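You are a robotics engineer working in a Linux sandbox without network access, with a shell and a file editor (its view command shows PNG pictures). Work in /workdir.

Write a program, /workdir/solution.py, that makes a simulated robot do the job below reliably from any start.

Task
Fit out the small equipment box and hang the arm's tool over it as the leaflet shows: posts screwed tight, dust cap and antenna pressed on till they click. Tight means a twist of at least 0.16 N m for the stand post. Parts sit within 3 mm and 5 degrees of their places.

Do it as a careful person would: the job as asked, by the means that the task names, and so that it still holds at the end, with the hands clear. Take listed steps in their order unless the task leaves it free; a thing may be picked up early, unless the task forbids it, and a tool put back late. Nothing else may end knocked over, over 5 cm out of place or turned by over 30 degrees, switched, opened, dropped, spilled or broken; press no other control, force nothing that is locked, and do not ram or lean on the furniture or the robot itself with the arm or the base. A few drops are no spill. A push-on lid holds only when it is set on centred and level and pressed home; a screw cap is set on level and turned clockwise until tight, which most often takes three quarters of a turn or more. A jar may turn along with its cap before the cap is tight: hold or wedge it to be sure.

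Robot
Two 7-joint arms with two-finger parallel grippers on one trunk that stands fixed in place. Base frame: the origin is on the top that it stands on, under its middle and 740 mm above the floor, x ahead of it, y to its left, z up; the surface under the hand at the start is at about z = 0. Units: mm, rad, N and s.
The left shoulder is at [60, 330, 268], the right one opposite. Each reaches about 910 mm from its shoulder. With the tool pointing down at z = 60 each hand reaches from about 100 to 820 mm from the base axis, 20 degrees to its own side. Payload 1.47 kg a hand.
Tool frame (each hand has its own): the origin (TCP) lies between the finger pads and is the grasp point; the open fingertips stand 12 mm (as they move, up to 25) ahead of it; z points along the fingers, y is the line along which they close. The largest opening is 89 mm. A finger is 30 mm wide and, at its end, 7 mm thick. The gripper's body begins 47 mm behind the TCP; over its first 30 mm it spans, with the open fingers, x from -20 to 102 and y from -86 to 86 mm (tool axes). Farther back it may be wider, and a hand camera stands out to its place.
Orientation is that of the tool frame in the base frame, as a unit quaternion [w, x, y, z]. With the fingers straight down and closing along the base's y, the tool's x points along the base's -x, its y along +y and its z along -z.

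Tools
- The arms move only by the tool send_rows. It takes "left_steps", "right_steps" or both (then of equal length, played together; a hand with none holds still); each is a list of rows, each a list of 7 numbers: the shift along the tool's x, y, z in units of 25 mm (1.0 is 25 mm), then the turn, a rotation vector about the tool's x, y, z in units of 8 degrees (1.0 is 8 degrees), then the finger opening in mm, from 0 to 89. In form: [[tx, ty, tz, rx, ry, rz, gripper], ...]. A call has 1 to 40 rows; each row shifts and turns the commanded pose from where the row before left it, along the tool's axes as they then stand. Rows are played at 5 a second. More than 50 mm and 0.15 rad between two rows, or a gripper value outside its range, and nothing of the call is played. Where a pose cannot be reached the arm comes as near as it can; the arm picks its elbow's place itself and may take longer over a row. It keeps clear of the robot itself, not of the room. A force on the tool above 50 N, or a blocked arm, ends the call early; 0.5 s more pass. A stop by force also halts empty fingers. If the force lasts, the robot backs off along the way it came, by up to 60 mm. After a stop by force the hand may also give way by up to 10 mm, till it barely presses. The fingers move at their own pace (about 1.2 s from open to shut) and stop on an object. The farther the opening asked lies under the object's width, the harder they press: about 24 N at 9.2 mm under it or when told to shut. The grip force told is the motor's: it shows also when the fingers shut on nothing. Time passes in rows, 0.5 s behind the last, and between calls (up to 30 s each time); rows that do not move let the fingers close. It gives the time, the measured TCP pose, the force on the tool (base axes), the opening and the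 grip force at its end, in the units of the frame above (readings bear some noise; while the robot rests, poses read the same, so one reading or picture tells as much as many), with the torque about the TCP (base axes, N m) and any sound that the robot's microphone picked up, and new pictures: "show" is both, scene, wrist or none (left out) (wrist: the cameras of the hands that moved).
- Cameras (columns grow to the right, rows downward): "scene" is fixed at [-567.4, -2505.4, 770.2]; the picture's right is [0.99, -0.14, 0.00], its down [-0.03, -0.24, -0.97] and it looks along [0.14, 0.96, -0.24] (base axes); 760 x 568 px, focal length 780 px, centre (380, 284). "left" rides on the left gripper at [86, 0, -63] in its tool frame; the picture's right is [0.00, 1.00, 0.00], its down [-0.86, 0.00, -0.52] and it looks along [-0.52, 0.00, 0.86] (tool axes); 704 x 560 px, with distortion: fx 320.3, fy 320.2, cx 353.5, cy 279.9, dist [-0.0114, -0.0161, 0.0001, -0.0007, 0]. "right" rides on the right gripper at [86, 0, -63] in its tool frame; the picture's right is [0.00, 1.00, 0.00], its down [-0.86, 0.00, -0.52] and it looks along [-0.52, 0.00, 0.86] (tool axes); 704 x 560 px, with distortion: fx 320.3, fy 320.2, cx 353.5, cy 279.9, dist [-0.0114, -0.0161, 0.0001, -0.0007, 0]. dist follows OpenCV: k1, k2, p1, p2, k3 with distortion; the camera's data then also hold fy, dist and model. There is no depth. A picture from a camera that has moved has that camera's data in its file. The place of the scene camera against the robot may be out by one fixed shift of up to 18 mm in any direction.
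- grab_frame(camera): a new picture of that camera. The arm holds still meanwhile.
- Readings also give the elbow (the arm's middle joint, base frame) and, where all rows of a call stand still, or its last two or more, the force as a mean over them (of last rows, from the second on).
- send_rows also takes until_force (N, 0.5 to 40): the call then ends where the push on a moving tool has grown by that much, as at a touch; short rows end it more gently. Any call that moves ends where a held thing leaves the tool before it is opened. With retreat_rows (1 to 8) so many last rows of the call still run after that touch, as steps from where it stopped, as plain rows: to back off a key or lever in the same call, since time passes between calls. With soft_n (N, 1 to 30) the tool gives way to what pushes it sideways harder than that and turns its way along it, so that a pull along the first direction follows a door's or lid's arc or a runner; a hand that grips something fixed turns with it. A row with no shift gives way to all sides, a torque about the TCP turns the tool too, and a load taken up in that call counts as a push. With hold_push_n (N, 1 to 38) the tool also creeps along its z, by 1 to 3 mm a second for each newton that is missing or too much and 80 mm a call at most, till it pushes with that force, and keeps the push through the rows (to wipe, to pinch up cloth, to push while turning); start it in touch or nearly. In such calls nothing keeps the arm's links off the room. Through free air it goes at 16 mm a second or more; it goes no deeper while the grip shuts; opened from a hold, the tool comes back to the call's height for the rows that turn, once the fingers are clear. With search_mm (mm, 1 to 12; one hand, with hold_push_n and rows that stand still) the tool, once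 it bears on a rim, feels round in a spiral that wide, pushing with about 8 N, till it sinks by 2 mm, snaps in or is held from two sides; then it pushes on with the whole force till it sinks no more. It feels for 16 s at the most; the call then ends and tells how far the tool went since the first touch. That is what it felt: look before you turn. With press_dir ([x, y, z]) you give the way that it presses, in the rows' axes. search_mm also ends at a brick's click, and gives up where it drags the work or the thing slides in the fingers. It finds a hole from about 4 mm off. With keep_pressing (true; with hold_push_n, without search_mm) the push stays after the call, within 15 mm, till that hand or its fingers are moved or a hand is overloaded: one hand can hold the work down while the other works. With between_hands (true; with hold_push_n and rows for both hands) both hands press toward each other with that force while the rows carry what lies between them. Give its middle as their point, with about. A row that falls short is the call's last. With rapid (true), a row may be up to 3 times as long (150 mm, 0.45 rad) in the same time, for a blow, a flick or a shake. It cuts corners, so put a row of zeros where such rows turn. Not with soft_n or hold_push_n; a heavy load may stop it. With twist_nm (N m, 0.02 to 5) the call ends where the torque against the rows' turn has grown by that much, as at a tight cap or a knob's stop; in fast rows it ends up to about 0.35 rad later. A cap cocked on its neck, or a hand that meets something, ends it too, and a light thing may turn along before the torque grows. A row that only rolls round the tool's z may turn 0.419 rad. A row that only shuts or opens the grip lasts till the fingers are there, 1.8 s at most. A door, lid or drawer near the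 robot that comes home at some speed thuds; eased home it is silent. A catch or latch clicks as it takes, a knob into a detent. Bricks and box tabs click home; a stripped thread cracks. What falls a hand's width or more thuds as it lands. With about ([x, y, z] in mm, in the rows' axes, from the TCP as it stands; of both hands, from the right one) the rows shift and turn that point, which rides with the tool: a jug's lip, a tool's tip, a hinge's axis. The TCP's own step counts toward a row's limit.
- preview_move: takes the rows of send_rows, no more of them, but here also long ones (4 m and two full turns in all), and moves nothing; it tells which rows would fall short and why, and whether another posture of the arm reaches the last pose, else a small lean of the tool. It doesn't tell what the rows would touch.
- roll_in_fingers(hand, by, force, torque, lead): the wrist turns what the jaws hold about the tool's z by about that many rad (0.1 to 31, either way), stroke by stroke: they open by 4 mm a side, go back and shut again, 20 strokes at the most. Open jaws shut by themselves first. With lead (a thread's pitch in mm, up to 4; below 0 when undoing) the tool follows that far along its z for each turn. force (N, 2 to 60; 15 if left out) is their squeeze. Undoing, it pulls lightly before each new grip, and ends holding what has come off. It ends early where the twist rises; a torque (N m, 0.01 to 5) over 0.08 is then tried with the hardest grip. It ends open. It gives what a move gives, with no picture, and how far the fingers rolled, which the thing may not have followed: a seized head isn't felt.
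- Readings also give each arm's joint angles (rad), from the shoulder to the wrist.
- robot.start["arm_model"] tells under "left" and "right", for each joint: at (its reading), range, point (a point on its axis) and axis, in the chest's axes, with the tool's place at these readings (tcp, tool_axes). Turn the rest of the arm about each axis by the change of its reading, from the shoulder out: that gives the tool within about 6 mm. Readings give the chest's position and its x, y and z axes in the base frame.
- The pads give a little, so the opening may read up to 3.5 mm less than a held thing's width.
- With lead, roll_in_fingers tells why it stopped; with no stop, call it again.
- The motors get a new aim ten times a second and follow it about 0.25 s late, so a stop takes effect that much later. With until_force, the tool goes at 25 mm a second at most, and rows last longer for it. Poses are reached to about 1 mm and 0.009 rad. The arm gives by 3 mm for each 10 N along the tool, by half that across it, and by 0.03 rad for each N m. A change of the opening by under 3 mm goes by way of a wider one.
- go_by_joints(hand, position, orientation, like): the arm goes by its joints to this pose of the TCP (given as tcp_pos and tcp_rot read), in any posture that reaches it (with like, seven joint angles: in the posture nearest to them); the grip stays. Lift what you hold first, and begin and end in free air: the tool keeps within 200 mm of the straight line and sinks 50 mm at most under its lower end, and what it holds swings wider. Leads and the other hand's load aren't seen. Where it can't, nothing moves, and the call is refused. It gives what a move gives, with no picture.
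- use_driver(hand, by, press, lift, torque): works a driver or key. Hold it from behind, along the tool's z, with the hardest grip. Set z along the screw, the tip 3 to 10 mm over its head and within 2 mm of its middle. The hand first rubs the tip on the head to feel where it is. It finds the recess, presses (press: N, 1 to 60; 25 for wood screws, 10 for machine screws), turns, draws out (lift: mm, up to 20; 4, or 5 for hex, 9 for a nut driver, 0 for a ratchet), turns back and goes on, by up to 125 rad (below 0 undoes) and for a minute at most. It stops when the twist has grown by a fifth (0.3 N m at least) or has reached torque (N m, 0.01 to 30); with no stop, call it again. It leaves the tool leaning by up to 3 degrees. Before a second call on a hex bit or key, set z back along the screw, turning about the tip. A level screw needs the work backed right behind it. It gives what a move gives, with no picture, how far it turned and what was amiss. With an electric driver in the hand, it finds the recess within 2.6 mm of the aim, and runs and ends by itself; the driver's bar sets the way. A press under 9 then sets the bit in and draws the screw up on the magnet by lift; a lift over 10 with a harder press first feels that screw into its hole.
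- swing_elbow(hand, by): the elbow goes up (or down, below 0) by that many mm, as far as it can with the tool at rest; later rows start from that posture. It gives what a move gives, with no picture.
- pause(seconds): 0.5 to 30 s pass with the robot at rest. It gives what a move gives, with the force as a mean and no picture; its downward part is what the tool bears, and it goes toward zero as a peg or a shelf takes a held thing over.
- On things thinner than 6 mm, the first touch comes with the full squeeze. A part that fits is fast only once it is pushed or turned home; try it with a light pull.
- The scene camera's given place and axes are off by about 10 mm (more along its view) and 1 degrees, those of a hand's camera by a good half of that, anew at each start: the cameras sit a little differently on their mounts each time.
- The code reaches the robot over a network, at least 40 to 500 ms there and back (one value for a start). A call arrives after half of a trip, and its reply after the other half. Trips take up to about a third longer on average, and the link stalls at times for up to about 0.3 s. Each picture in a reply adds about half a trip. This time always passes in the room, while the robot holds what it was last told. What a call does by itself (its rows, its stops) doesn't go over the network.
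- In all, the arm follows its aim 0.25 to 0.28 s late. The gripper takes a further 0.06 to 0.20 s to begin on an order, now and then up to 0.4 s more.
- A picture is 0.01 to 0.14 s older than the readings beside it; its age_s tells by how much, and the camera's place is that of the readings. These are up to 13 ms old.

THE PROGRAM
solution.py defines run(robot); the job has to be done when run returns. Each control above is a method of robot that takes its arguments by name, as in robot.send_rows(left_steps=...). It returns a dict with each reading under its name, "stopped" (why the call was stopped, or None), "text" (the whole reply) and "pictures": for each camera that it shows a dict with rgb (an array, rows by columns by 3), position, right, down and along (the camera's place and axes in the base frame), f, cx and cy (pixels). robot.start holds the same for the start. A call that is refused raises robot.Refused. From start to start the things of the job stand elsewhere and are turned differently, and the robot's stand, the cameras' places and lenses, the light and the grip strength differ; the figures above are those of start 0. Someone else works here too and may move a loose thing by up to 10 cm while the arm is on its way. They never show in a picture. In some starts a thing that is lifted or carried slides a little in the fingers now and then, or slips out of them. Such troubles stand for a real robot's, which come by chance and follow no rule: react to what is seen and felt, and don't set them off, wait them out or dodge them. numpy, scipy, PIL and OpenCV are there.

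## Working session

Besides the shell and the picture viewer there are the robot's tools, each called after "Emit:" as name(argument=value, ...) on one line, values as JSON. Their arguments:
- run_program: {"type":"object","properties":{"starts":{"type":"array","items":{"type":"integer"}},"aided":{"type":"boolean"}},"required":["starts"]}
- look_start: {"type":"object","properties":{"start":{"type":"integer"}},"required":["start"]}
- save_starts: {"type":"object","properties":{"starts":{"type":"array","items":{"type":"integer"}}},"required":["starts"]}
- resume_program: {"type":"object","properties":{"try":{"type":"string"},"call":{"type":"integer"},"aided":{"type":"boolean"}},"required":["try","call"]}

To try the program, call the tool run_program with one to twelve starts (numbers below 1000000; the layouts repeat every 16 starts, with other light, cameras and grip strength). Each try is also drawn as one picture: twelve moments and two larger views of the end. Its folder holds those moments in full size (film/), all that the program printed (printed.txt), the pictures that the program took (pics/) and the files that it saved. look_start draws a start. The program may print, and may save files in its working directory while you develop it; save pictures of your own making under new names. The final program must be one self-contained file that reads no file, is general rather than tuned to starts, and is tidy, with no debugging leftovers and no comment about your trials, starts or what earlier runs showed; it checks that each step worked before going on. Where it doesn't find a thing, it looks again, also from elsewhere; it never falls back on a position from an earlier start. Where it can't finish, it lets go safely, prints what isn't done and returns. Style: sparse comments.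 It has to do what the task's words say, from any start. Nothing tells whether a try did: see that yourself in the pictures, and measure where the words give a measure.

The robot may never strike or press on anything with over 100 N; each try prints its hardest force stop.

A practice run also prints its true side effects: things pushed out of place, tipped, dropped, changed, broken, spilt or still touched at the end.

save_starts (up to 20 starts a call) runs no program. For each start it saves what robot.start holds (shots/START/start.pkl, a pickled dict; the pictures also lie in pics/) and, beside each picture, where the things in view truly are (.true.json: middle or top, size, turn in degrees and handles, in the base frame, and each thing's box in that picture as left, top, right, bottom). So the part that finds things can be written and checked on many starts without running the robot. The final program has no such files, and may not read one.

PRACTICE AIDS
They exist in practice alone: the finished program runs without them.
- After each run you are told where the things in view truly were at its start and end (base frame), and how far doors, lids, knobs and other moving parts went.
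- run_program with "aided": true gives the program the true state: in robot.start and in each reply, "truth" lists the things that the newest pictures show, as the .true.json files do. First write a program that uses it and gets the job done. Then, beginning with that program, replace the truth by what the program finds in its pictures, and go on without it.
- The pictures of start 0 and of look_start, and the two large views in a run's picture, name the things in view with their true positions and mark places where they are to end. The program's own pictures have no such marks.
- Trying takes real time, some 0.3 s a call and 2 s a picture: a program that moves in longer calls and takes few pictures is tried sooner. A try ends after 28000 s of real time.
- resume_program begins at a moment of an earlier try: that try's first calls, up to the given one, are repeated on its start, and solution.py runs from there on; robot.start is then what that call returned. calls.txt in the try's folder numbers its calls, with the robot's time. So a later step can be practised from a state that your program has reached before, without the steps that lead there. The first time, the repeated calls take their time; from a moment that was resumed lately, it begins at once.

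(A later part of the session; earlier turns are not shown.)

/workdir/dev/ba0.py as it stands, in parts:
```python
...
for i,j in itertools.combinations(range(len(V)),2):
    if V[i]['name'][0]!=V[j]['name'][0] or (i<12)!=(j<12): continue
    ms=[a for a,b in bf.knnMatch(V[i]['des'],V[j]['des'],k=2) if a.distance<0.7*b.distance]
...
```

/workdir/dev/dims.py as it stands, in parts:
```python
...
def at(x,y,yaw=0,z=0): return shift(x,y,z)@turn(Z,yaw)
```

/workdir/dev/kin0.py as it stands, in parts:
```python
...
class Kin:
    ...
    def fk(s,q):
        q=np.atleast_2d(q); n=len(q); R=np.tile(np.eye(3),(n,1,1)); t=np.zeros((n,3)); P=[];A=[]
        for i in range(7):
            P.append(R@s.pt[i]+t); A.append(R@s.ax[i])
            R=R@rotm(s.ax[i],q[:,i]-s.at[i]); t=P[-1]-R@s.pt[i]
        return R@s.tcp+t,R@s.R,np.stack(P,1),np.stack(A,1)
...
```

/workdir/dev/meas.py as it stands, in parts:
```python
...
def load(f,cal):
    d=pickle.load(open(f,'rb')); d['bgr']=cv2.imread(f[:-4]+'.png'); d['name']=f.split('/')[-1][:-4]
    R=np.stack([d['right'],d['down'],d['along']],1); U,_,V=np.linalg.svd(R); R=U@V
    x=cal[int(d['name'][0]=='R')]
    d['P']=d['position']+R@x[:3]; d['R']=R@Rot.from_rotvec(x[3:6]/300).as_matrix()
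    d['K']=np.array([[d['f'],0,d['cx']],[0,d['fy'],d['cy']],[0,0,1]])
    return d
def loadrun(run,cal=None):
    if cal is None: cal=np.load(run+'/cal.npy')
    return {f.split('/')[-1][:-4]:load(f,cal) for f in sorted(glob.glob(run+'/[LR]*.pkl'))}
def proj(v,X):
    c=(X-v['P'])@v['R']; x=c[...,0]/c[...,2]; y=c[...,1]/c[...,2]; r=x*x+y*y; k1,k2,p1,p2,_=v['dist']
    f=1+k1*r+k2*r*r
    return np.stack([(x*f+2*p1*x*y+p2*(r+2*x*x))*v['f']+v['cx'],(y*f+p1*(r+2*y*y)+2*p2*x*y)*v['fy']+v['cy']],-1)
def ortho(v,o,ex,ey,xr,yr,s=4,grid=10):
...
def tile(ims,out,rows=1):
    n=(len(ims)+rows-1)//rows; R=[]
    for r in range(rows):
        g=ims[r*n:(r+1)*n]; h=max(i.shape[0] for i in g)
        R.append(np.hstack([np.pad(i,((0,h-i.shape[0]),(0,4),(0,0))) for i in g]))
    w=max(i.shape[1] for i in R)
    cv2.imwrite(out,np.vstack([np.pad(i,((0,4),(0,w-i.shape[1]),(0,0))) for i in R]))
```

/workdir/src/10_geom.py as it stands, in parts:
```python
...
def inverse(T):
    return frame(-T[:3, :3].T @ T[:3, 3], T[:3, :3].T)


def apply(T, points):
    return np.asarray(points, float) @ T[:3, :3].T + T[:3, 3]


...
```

View /workdir/pics/m.png

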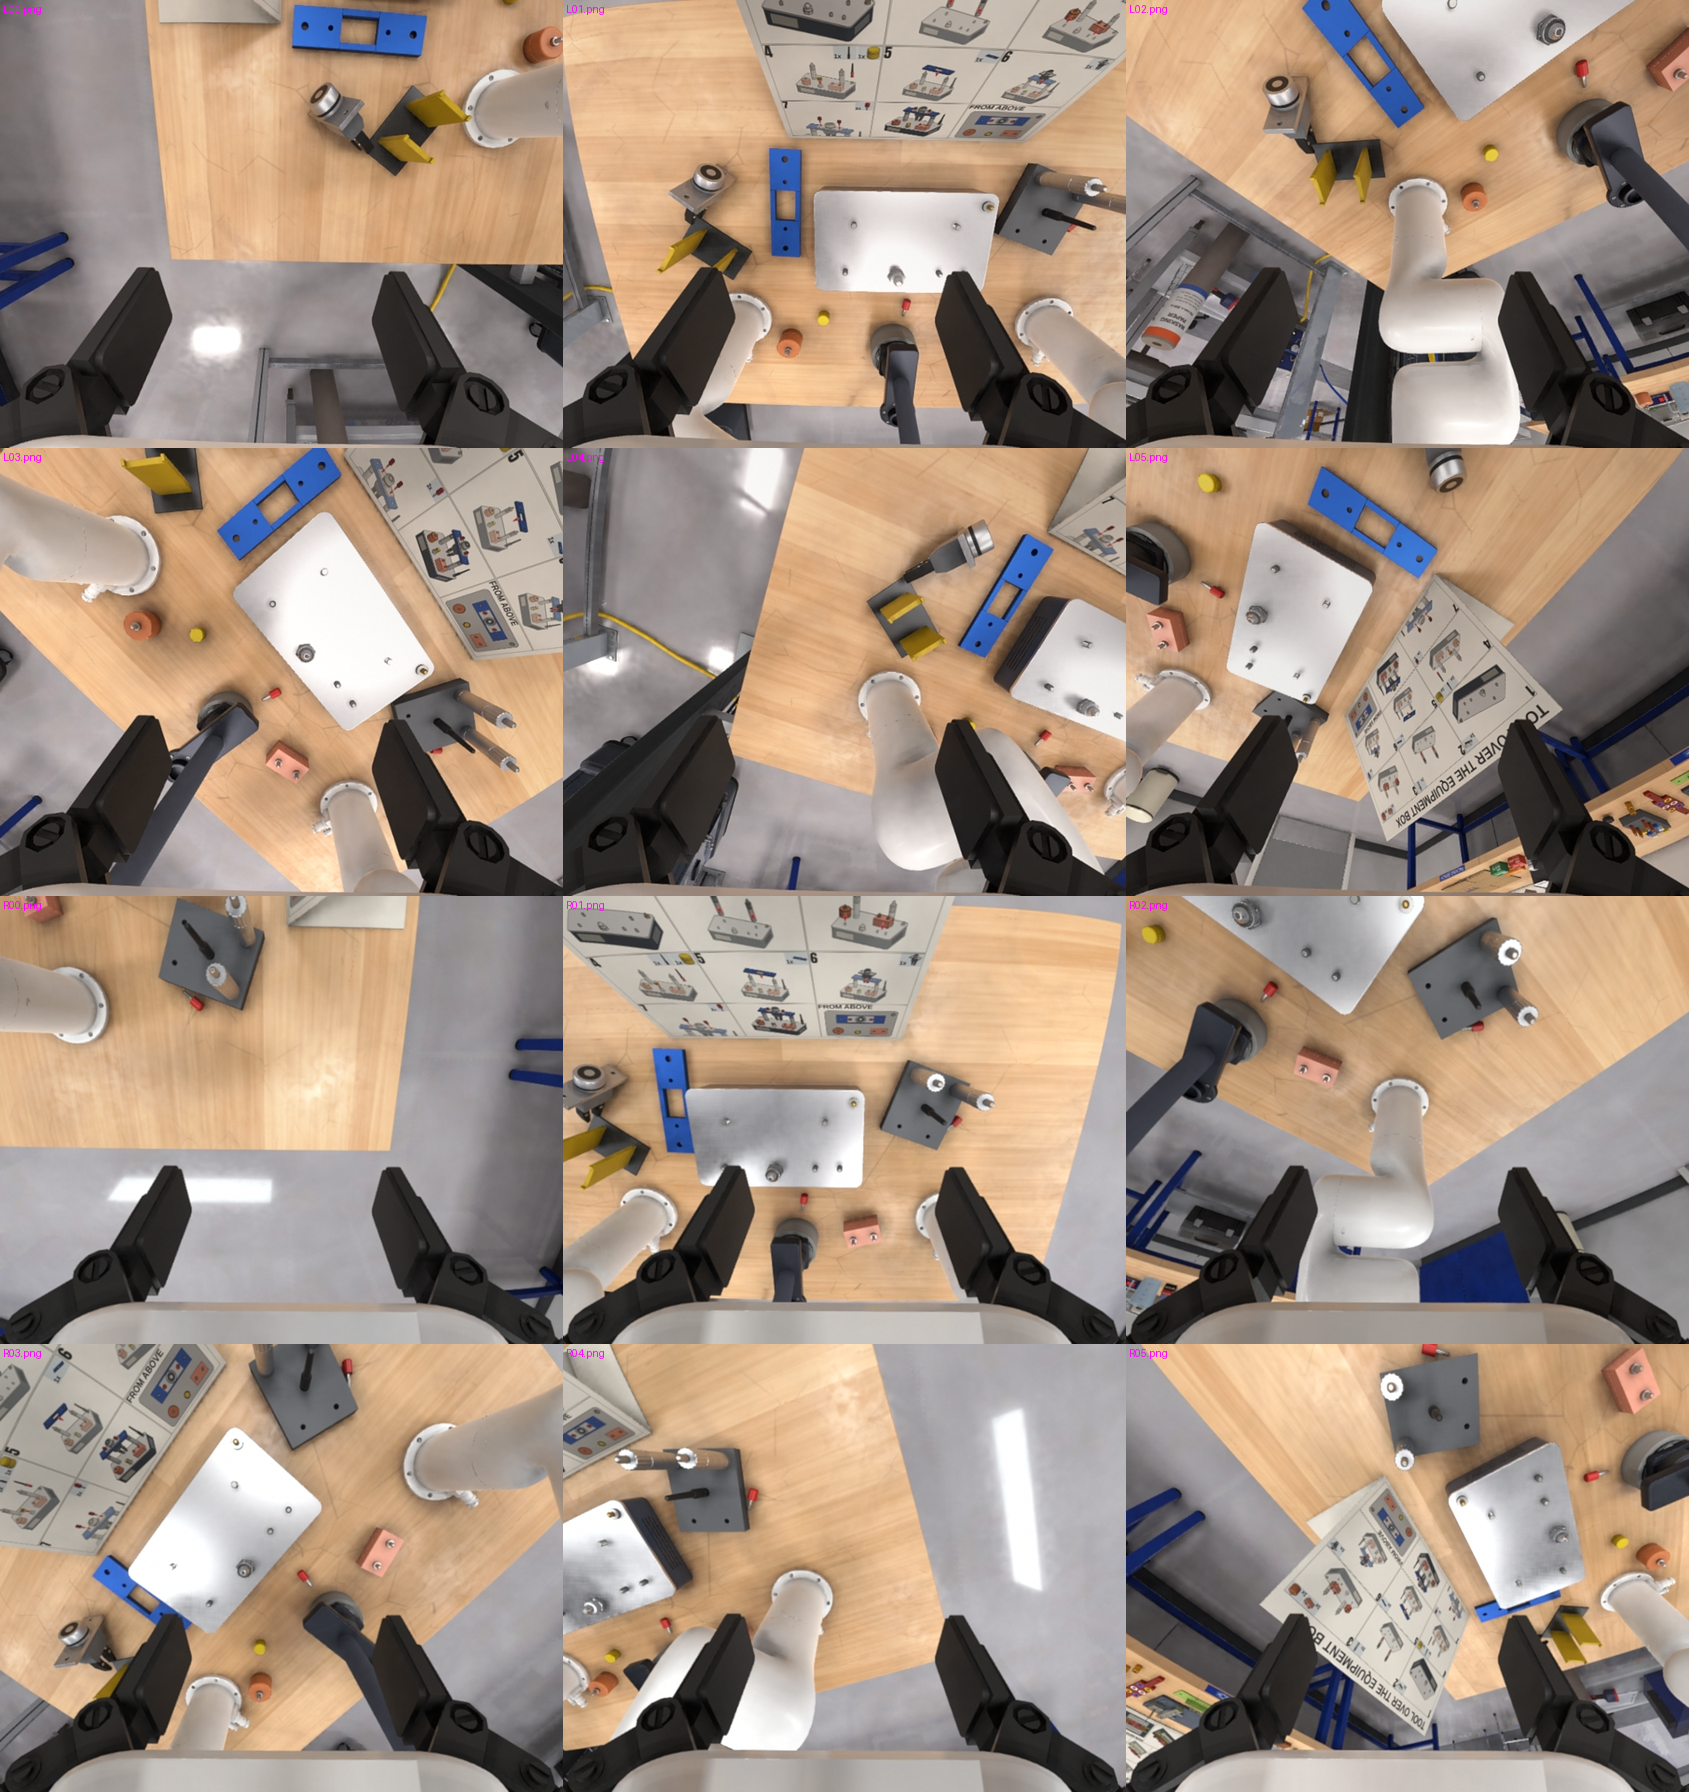

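```bash
cd /workdir && cat > dev/lay.py <<'EOF'
import json,glob,numpy as np,cv2,math
def things(s):
    out=[]
    for f in glob.glob(f'shots/{s}/pics/*.true.json'):
        for t in json.load(open(f))['things']:
            if not any(t['name']==o['name'] and np.linalg.norm(np.subtract(t['centre'],o['centre']))<2 for o in out): out.append(t)
    return out
if __name__=='__main__':
    ims=[]
    for s in range(16):
        T=things(s); im=np.full((400,560,3),255,np.uint8)
        def px(p): return (int(280-p[1]*0.45),int(340-p[0]*0.45))
        for y in (330,-330): cv2.circle(im,px((60,y)),int(63*0.45),(0,0,0),1)
        cv2.circle(im,px((0,0)),int(45*0.45),(0,0,0),1)
        print(s,' | '.join(f"{t['name'].split()[-2][:3] if 'nest' in t['name'] else t['name'].split()[-1]} {t['centre'][0]:.0f},{t['centre'][1]:.0f},{t['yaw']:.0f}"+(f" T{t['tilt']}" if t['tilt'] not in (0,) and 'pin' not in t['name'] else '') for t in sorted(T,key=lambda t:t['name'])))
        for t in T:
            a=math.radians(t['yaw']); R=np.array([[math.cos(a),-math.sin(a)],[math.sin(a),math.cos(a)]]); h=np.array(t['size'][:2])/2
            if 'pin' in t['name']: h=np.array([8,20.5])
            P=[px(np.array(t['centre'][:2])+R@(h*k)) for k in ((1,1),(1,-1),(-1,-1),(-1,1))]
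            c={'pin':(0,0,255),'cap':(0,200,200),'bridge':(255,0,0),'nest':(0,128,255),'tool':(255,0,255),'cradle':(0,160,0)}.get(t['name'].split()[-1],(90,90,90))
            cv2.polylines(im,[np.array(P)],True,c,1,cv2.LINE_AA)
        cv2.putText(im,str(s),(5,20),0,0.7,(0,0,0),2); cv2.rectangle(im,(0,0),(559,399),(0,0,0)); ims.append(im)
    cv2.imwrite('pics/lay.png',np.vstack([np.hstack(ims[i:i+4]) for i in range(0,16,4)]))
EOF
python dev/lay.py
```

```text
0 tool 121,198,66 | block 403,-354,-98 | pin 260,-417,78 | pin 193,-300,92 | box 360,-90,-90 | obl 196,-168,-98 | rou 206,51,-157 | post 458,-322,-98 | post 447,-401,-98 | antenna 403,-354,-98 | bridge 364,141,-9 | leaflet 621,-88,-87 | cradle 340,270,-90 | cap 552,174,166
1 tool 73,141,-110 | block 290,-369,-101 | pin 195,-249,88 | pin 494,-355,18 | box 360,-90,-90 | obl 363,-519,55 | rou 148,-176,56 | post 347,-339,-101 | post 332,-418,-101 | antenna 290,-369,-101 | bridge 345,152,-2 | leaflet 609,-52,-97 | cradle 340,270,-90 | cap 203,232,-68
2 tool 95,214,-41 | block 431,-210,-89 | pin 270,-239,-159 | pin 385,-338,-32 | box 360,60,-90 | obl 209,37,-53 | rou 506,354,-13 | post 480,-169,-89 | post 481,-249,-89 | antenna 431,-210,-89 | bridge 404,268,-4 | leaflet 638,44,-90 | cradle 340,420,-90 | cap 131,100,44
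3 tool 143,188,-103 | block 301,-390,-85 | pin 472,-307,-134 | pin 539,-367,-138 | box 360,-90,-90 | obl 206,-189,145 | rou 511,203,33 | post 347,-345,-85 | post 355,-425,-85 | antenna 301,-390,-85 | bridge 332,134,-11 | leaflet 618,-85,-87 | cradle 340,270,-90
4 tool 89,465,6 | block 377,-214,-113 | pin 220,-121,-107 | box 360,110,-90 | obl 168,-191,93 | rou 210,74,19 | post 438,-196,-113 | post 408,-270,-113 | antenna 377,-214,-113 | bridge 399,345,1 | leaflet 629,92,-91 | cradle 340,470,-90 | cap 169,167,120
5 tool 197,481,132 | block 340,-185,-60 | pin 216,-171,-177 | pin 122,-164,25 | box 360,110,-90 | obl 156,-51,33 | rou 161,97,148 | post 364,-125,-60 | post 404,-195,-60 | antenna 340,-185,-60 | bridge 312,313,-1 | leaflet 613,61,-90 | cradle 340,470,-90 | cap 211,190,-92
6 tool 331,363,-38 T66 | block 312,-258,-110 | pin 274,-321,49 | box 260,10,-90 | obl 30,-150,104 | rou 7,226,57 | post 373,-237,-110 | post 346,-312,-110 | antenna 312,-258,-110 | bridge 312,223,-2 | leaflet 530,2,-90 | cradle 219,372,-125 | cap 68,153,-160
7 tool 204,426,-106 | block 392,-246,-96 | pin 412,-369,-138 | pin 161,-25,-14 | box 360,10,-90 | obl 204,-211,41 | rou 202,131,-56 | post 446,-212,-96 | post 437,-291,-96 | antenna 392,-246,-96 | bridge 391,253,1 | leaflet 604,-43,-84 | cradle 340,370,-90 | cap 102,229,122
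8 tool 217,420,-101 | block 361,-235,-80 | pin 35,-111,-66 | pin 491,-209,121 | box 360,10,-90 | obl 190,-371,60 | rou 173,-138,132 | post 404,-187,-80 | post 417,-266,-80 | antenna 361,-235,-80 | bridge 348,251,-2 | leaflet 613,105,-95 | cradle 340,370,-90 | cap 132,100,-84
9 tool 115,98,110 | block 361,-489,-65 | pin 209,-559,134 | pin 184,-230,70 | box 360,-190,-90 | obl 522,-452,30 | rou 183,-73,9 | post 389,-432,-65 | post 423,-504,-65 | antenna 361,-489,-65 | bridge 400,40,-6 | leaflet 631,-181,-89 | cradle 340,170,-90 | cap 200,161,44
10 tool 208,259,74 | block 376,-241,-83 | pin 444,-365,-171 | pin 496,-42,-39 | box 360,10,-90 | obl 188,-257,32 | rou 151,29,139 | post 421,-196,-83 | post 431,-275,-83 | antenna 376,-241,-83 | bridge 376,210,1 | leaflet 634,10,-90 | cradle 340,370,-90 | cap 499,408,110
11 tool 185,329,-90 | block 298,-287,-87 | pin 139,-68,78 | pin 135,-116,-69 | box 310,-40,-90 | obl 44,-197,-107 | rou 126,18,-109 | post 346,-244,-87 | post 350,-324,-87 | antenna 298,-287,-87 | bridge 397,273,90 | leaflet 547,-97,-94 | cradle 290,320,-90 | cap 124,151,-134
12 tool 170,89,-102 | block 293,-279,-116 | pin 224,-157,34 | box 360,10,-90 | obl 215,-45,-79 | rou 44,130,108 | post 356,-265,-116 | post 321,-337,-116 | antenna 293,-279,-116 | bridge 389,241,-8 | leaflet 603,-74,-92 | cradle 340,370,-90 | cap 543,339,-150
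13 tool 477,445,-134 | pin 292,211,-90 | pin 372,-139,37 | box 403,106,-135 | obl 74,80,97 | rou 554,251,-52 | post 238,-69,-146 | post 172,-114,-146 | antenna 177,-50,-146 | bridge 266,310,-144 | leaflet 608,-1,-138 | cradle 643,375,-135 | cap 532,338,-169
14 tool 177,89,64 | block 368,-243,-98 | pin 444,-343,173 | pin 242,-150,-174 | box 360,10,-90 | obl 153,-48,-97 | rou 99,213,-161 | post 424,-210,-98 | post 412,-289,-98 | antenna 368,-243,-98 | bridge 359,242,3 | leaflet 584,84,-92 | cradle 340,370,-90 | cap 237,389,84
15 tool 252,467,-87 | block 249,-214,-66 | pin 502,101,1 | pin 227,-74,-122 | box 360,60,-90 | obl 211,43,-123 | rou 439,417,5 | post 278,-157,-66 | post 311,-230,-66 | antenna 249,-214,-66 | bridge 329,283,-8 | leaflet 634,60,-90 | cradle 340,420,-90 | cap 130,90,137
```

View /workdir/pics/lay.png

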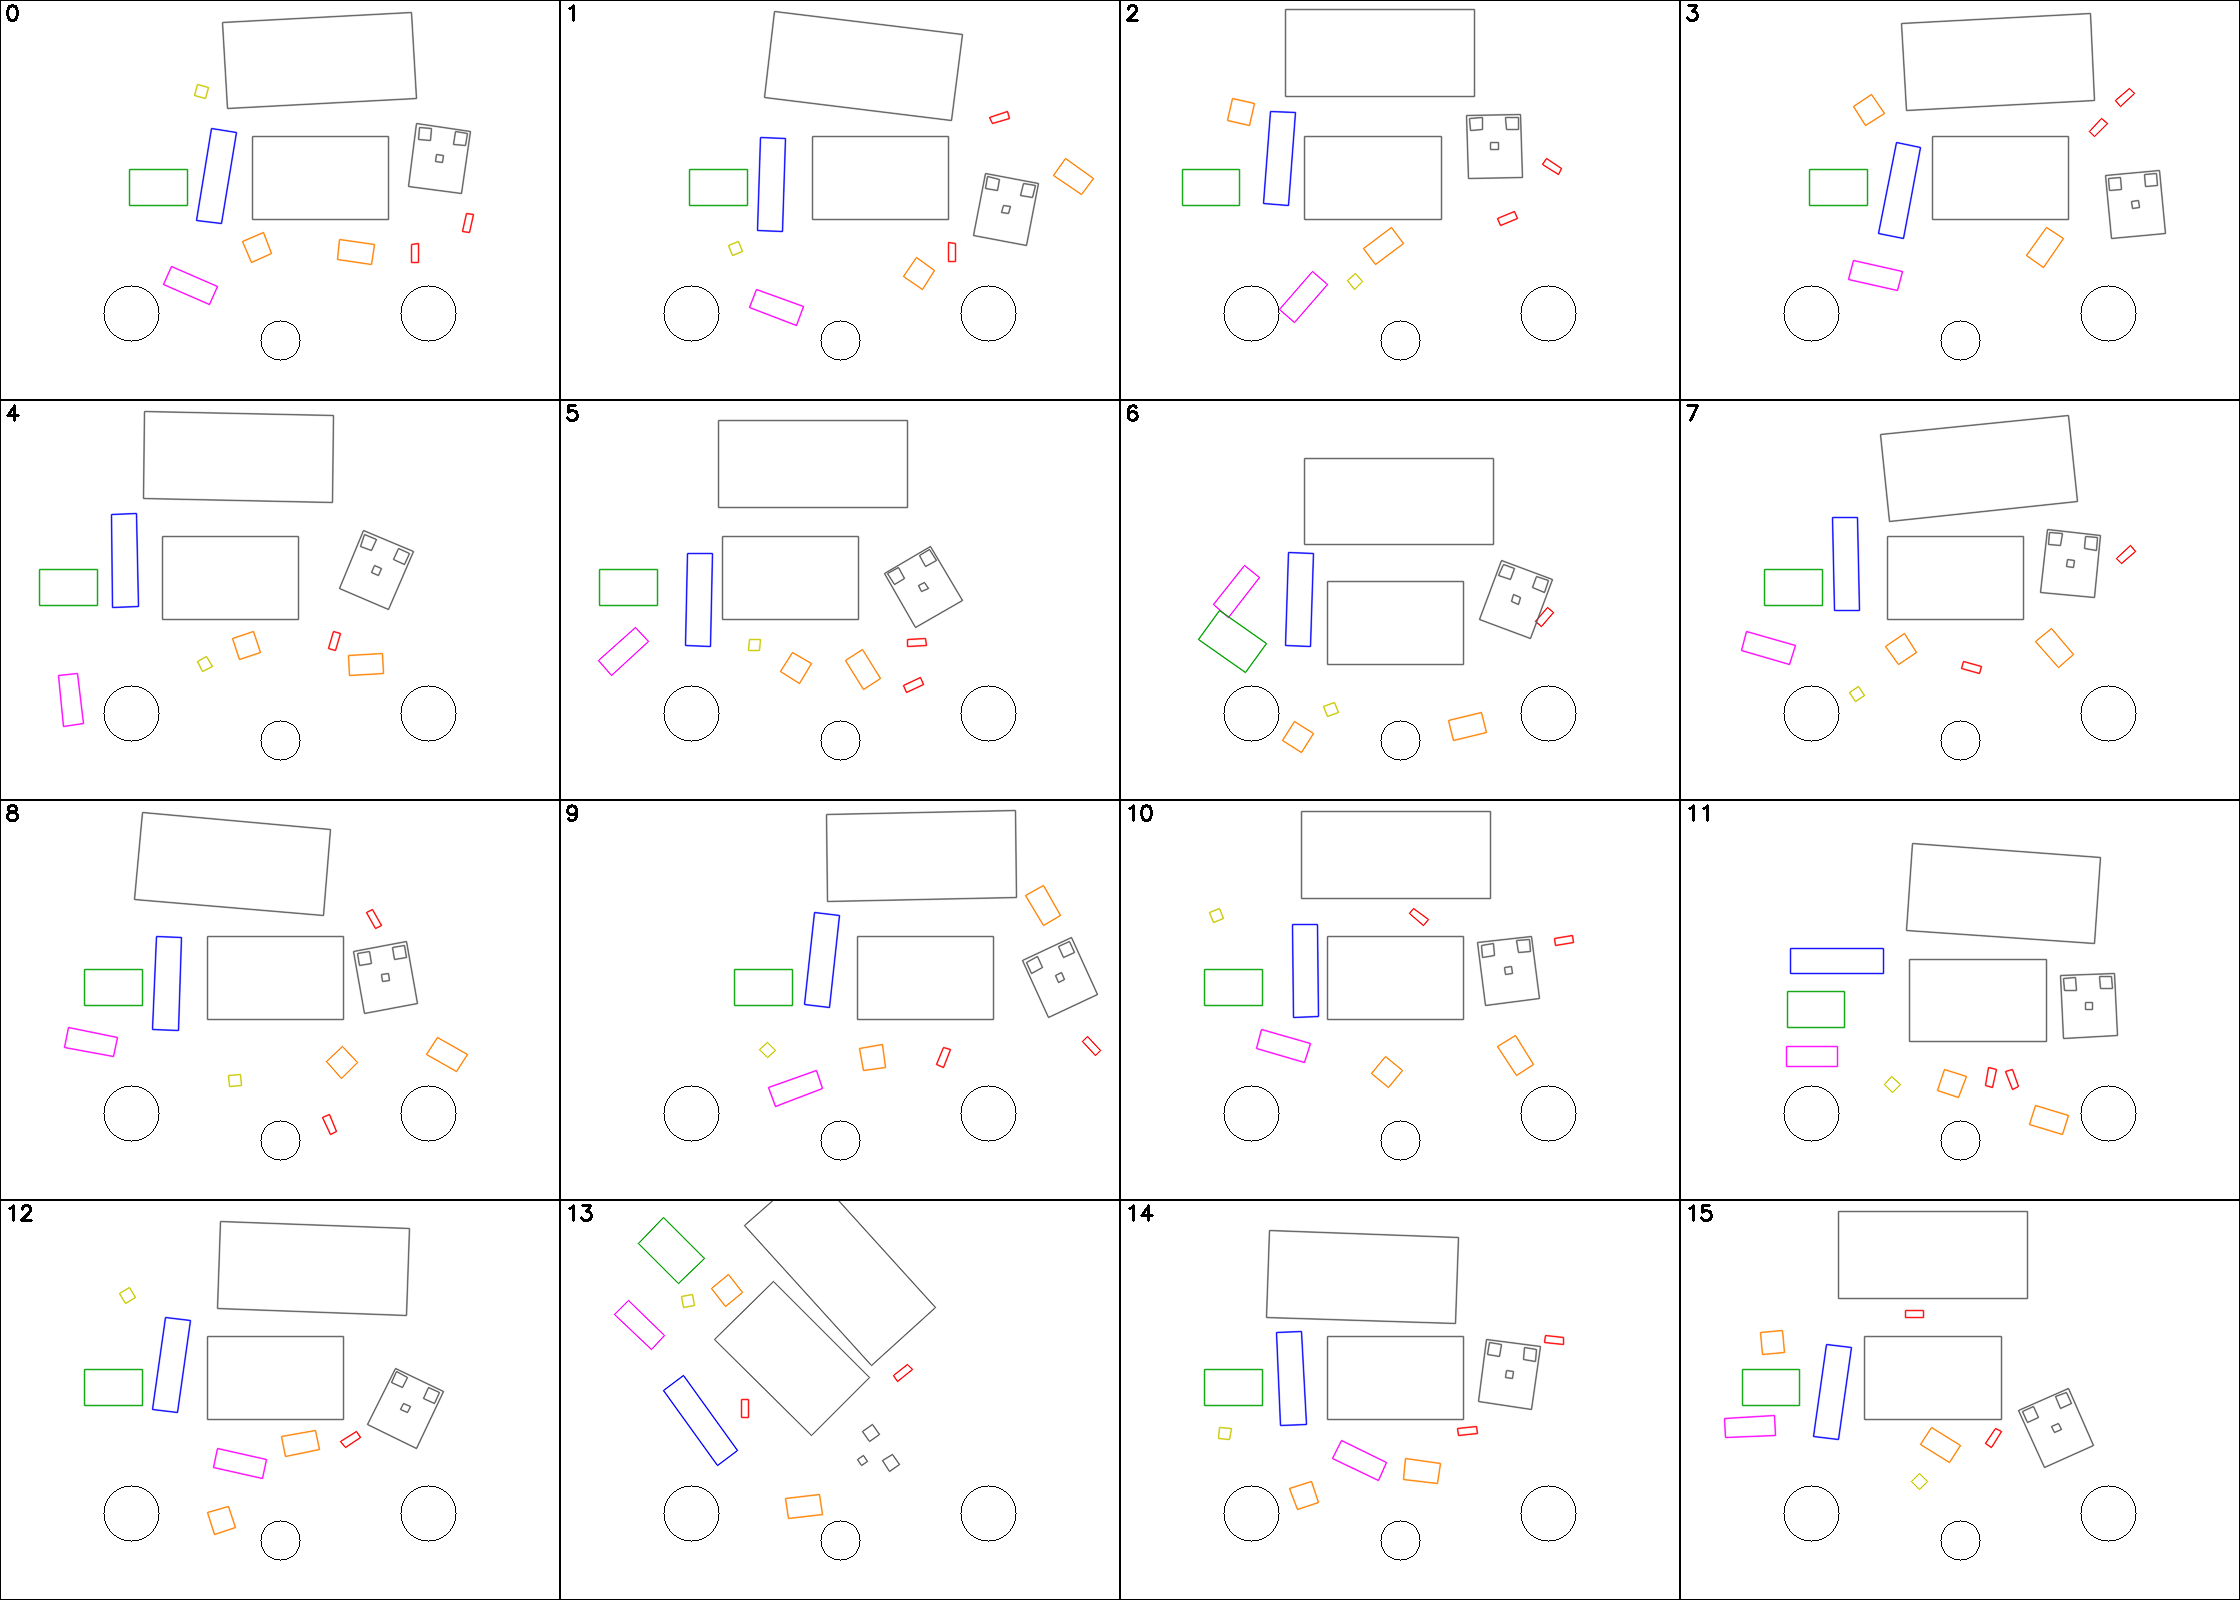

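```bash
cd /workdir && python - <<'EOF'
import pickle,numpy as np
np.set_printoptions(suppress=True,precision=3,linewidth=200)
s=pickle.load(open('shots/0/start.pkl','rb'))
print(s.keys())
exec(open('dev/base1.py').read()); exec(open('dev/kin0.py').read())
for h in ('left','right'):
    k=Kin(s,h); print(k.lo,k.hi)
    t,R,P,A=k.fk(np.zeros(7)); print(t,R[0].round(3)); print(np.c_[P[0],A[0]].round(2))
print(s['pictures']['left'].keys())
for i in (3,6,13):
    s=pickle.load(open(f'shots/{i}/start.pkl','rb')); k=Kin(s,'left'); t,R,P,A=k.fk(np.zeros(7)); print(i,t,P[0][:2].round(1),s['chest position'],s['left_tcp_pos'],s['right_tcp_pos'],s['left_tcp_rot'],s['right_tcp_rot'],[ (p['f'],p['cx'],p['cy']) for p in s['pictures'].values()])
EOF
sed -i 's/ or (i<12)!=(j<12)//' dev/ba0.py; python dev/ba0.py runs/009_start6 | head -20
```

```text
dict_keys(['stopped', 'text', 'clock', 'left_tcp_pos', 'left_tcp_rot', 'left_wrist_force', 'left_moment', 'left_grip_width', 'left_grip_force', 'left_joint angles', 'left_elbow', 'right_tcp_pos', 'right_tcp_rot', 'right_wrist_force', 'right_moment', 'right_grip_width', 'right_grip_force', 'right_joint angles', 'right_elbow', 'chest position', 'chest axes', 'pictures', 'arm_model'])
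[-3.05 -2.02 -3.05 -0.05 -3.05 -1.66 -3.05] [3.05 2.06 3.05 3.16 3.05 3.11 3.05]
[[ -40.89  330.13 1150.54]] [[-1.  0. -0.]
 [-0. -1. -0.]
 [-0. -0.  1.]]
[[  60.1   330.1   268.1     0.      0.     -1.  ]
 [  60.1   330.1   268.1    -0.      1.      0.  ]
 [  60.09  330.05  561.17    0.      0.     -1.  ]
 [ 112.57  330.06  561.15   -0.      1.     -0.  ]
 [  35.05  330.08  903.7     0.      0.     -1.  ]
 [  35.05  330.08  903.7    -0.      1.      0.  ]
 [ -40.92  330.08 1000.74    0.      0.     -1.  ]]
[-3.05 -2.02 -3.05 -0.05 -3.05 -1.66 -3.05] [3.05 2.06 3.05 3.16 3.05 3.11 3.05]
[[ -40.87 -329.89 1150.4 ]] [[-1. -0. -0.]
 [ 0. -1. -0.]
 [-0. -0.  1.]]
[[  60.1  -329.9   268.1     0.      0.      1.  ]
 [  60.1  -329.9   268.1    -0.      1.      0.  ]
 [  60.14 -329.89  561.08   -0.      0.      1.  ]
 [ 112.6  -329.89  561.12   -0.      1.     -0.  ]
 [  35.14 -329.89  903.68    0.     -0.      1.  ]
 [  35.14 -329.89  903.68    0.      1.      0.  ]
 [ -40.86 -329.94 1000.6    -0.     -0.      1.  ]]
dict_keys(['position', 'right', 'down', 'along', 'f', 'cx', 'cy', 'fy', 'dist', 'model', 'age_s', 'rgb'])
3 [[ -40.97  329.78 1150.31]] [[ 60.1 329.8 268. ]
 [ 60.1 329.8 268. ]] [0.1, -0.2, 268.0] [384.6, 73.6, 366.6] [383.6, -258.4, 350.0] [0.0, 0.0, 1.0, 0.0] [0.0, 0.0, 1.0, 0.0] [(558.8, 380.0, 284.0), (320.3, 353.5, 279.9), (320.3, 353.5, 279.9)]
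6 [[ -41.08  330.   1150.17]] [[ 60.  329.9 267.9]
 [ 60.  329.9 267.9]] [-0.0, -0.1, 267.9] [345.6, 307.7, 331.0] [462.3, -20.3, 342.5] [0.0, 0.0, 1.0, 0.0] [0.001, 0.0, 1.0, 0.0] [(535.5, 380.0, 284.0), (320.3, 353.5, 279.9), (320.3, 353.5, 279.9)]
13 [[ -40.85  330.02 1150.22]] [[ 60.2 330.  267.8]
 [ 60.2 330.  267.8]] [0.2, -0.0, 267.8] [341.5, 387.5, 345.3] [492.3, -1.1, 350.5] [0.0, 0.0, 1.0, 0.0] [0.0, 0.0, 1.0, 0.0] [(542.1, 380.0, 284.0), (320.3, 353.5, 279.9), (320.3, 353.5, 279.9)]
15 636 0.25682479856060936
5 598 0.21339606112132883
2 567 0.18835014751381093
1 535 0.17506404140886467
[[  5.11   4.65   0.54  -0.8   -1.35  -4.5 ]
 [  0.52   2.99 -12.88   1.44  -0.18  -1.7 ]]
table z [-0.9  -0.14  0.48  1.46  2.92] 128
15 636 0.2728584369482774
5 598 0.21429838524546205
2 566 0.1914151107374181
1 535 0.1735424688260827
[[  5.13   4.65   0.44  -0.8   -1.37  -4.51   0.08]
 [  0.4    3.09 -13.38   1.47  -0.11  -1.67   0.34]]
table z [-0.87 -0.13  0.49  1.47  2.84] 128
L01 L05 81 0.0 0.27
R01 R05 74 -0.03 0.2
```

```bash
cd /workdir && cat > /tmp/a.py <<'EOF'
exec(open('/workdir/dev/dims.py').read())
V=loadrun('runs/009_start6')
def line(im,v,a,b,c=(0,255,0),s=1):
    P=np.linspace(a,b,30); k=((P-v['P'])@v['R'])[:,2]>30; uv=proj(v,P[k])*s
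    for p in uv:
        if abs(p).max()<3000: cv2.circle(im,(int(p[0]),int(p[1])),1,c,-1)
ims=[]
T=at(530,2,-90)
for n in ('L01','L05','R00','R05','L04','L02'):
    v=V[n]; im=v['bgr'].copy()
    P=apply(T,[(-210,-96.5,0),(210,-96.5,0),(210,88,265),(-210,88,265)])
    for i in range(4): line(im,v,P[i],P[(i+1)%4])
    P=apply(T,[(-210,-96.5,0),(210,-96.5,0),(210,96.5,0),(-210,96.5,0)])
    for i in range(4): line(im,v,P[i],P[(i+1)%4],(255,0,255))
    ims.append(im)
tile(ims,'pics/m.png',2)
EOF
python /tmp/a.py
```

```text
(no output)
```

View /workdir/pics/m.png

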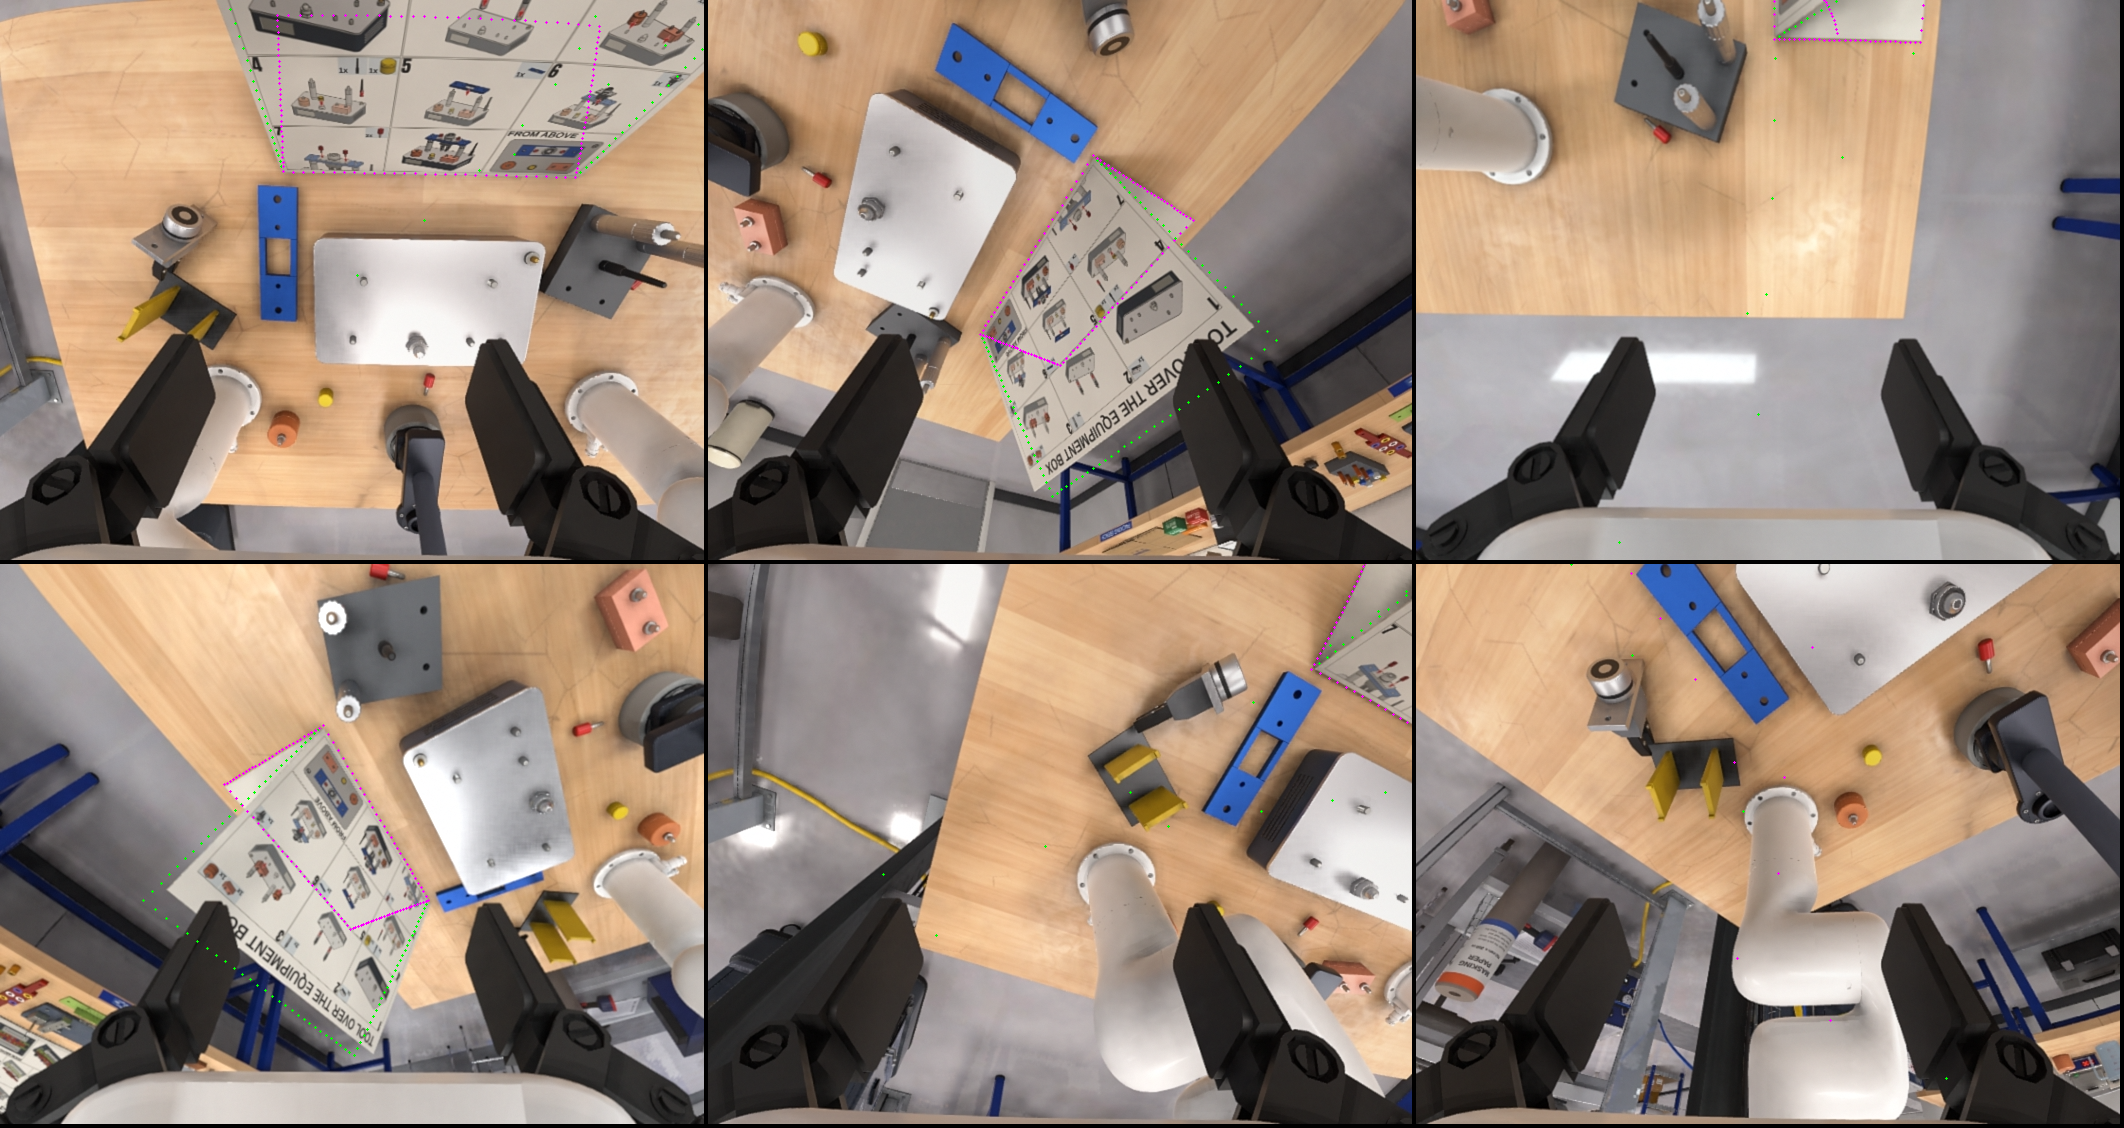

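```bash
cd /workdir && cat >> dev/meas.py <<'EOF'
def ray(v,uv):
    n=cv2.undistortPoints(np.array([[uv]],float),v['K'],np.array(v['dist']))[0,0]; d=v['R']@np.r_[n,1]; return d/np.linalg.norm(d)
def tri(*obs):
    A=np.zeros((3,3)); b=np.zeros(3)
    for v,uv in obs:
        d=ray(v,uv); M=np.eye(3)-np.outer(d,d); A+=M; b+=M@v['P']
    X=np.linalg.solve(A,b); return X,[round(float(np.linalg.norm(proj(v,X)-uv)),1) for v,uv in obs]
EOF
cat > /tmp/a.py <<'EOF'
exec(open('/workdir/dev/dims.py').read())
V=loadrun('runs/009_start6')
Ti=inverse(at(530,2,-90))
for o in (((V['L05'],(545,326)),(V['R05'],(377,489))),((V['L05'],(324,490)),(V['R05'],(167,326)))):
    X,e=tri(*o); print(apply(Ti,X),e)
T=at(219,372,-125)
ims=[]
for n in ('L00','L02','L04','L01'):
    v=V[n]
    ims+=[ortho(v,[219,372,z],T[:3,0],T[:3,1],(-80,80),(-60,60),3) for z in (6,100)]
for n in ('L01','L03','R01','R03'):
    ims.append(ortho(V[n],[0,0,0],[1,0,0],[0,1,0],(-120,120),(-90,90),2,20))
tile(ims,'pics/m.png',3)
EOF
python /tmp/a.py
```

```text
[-212.75   48.02  268.35] [1.1, 0.6]
[209.61  51.67 265.6 ] [1.6, 2.7]
```

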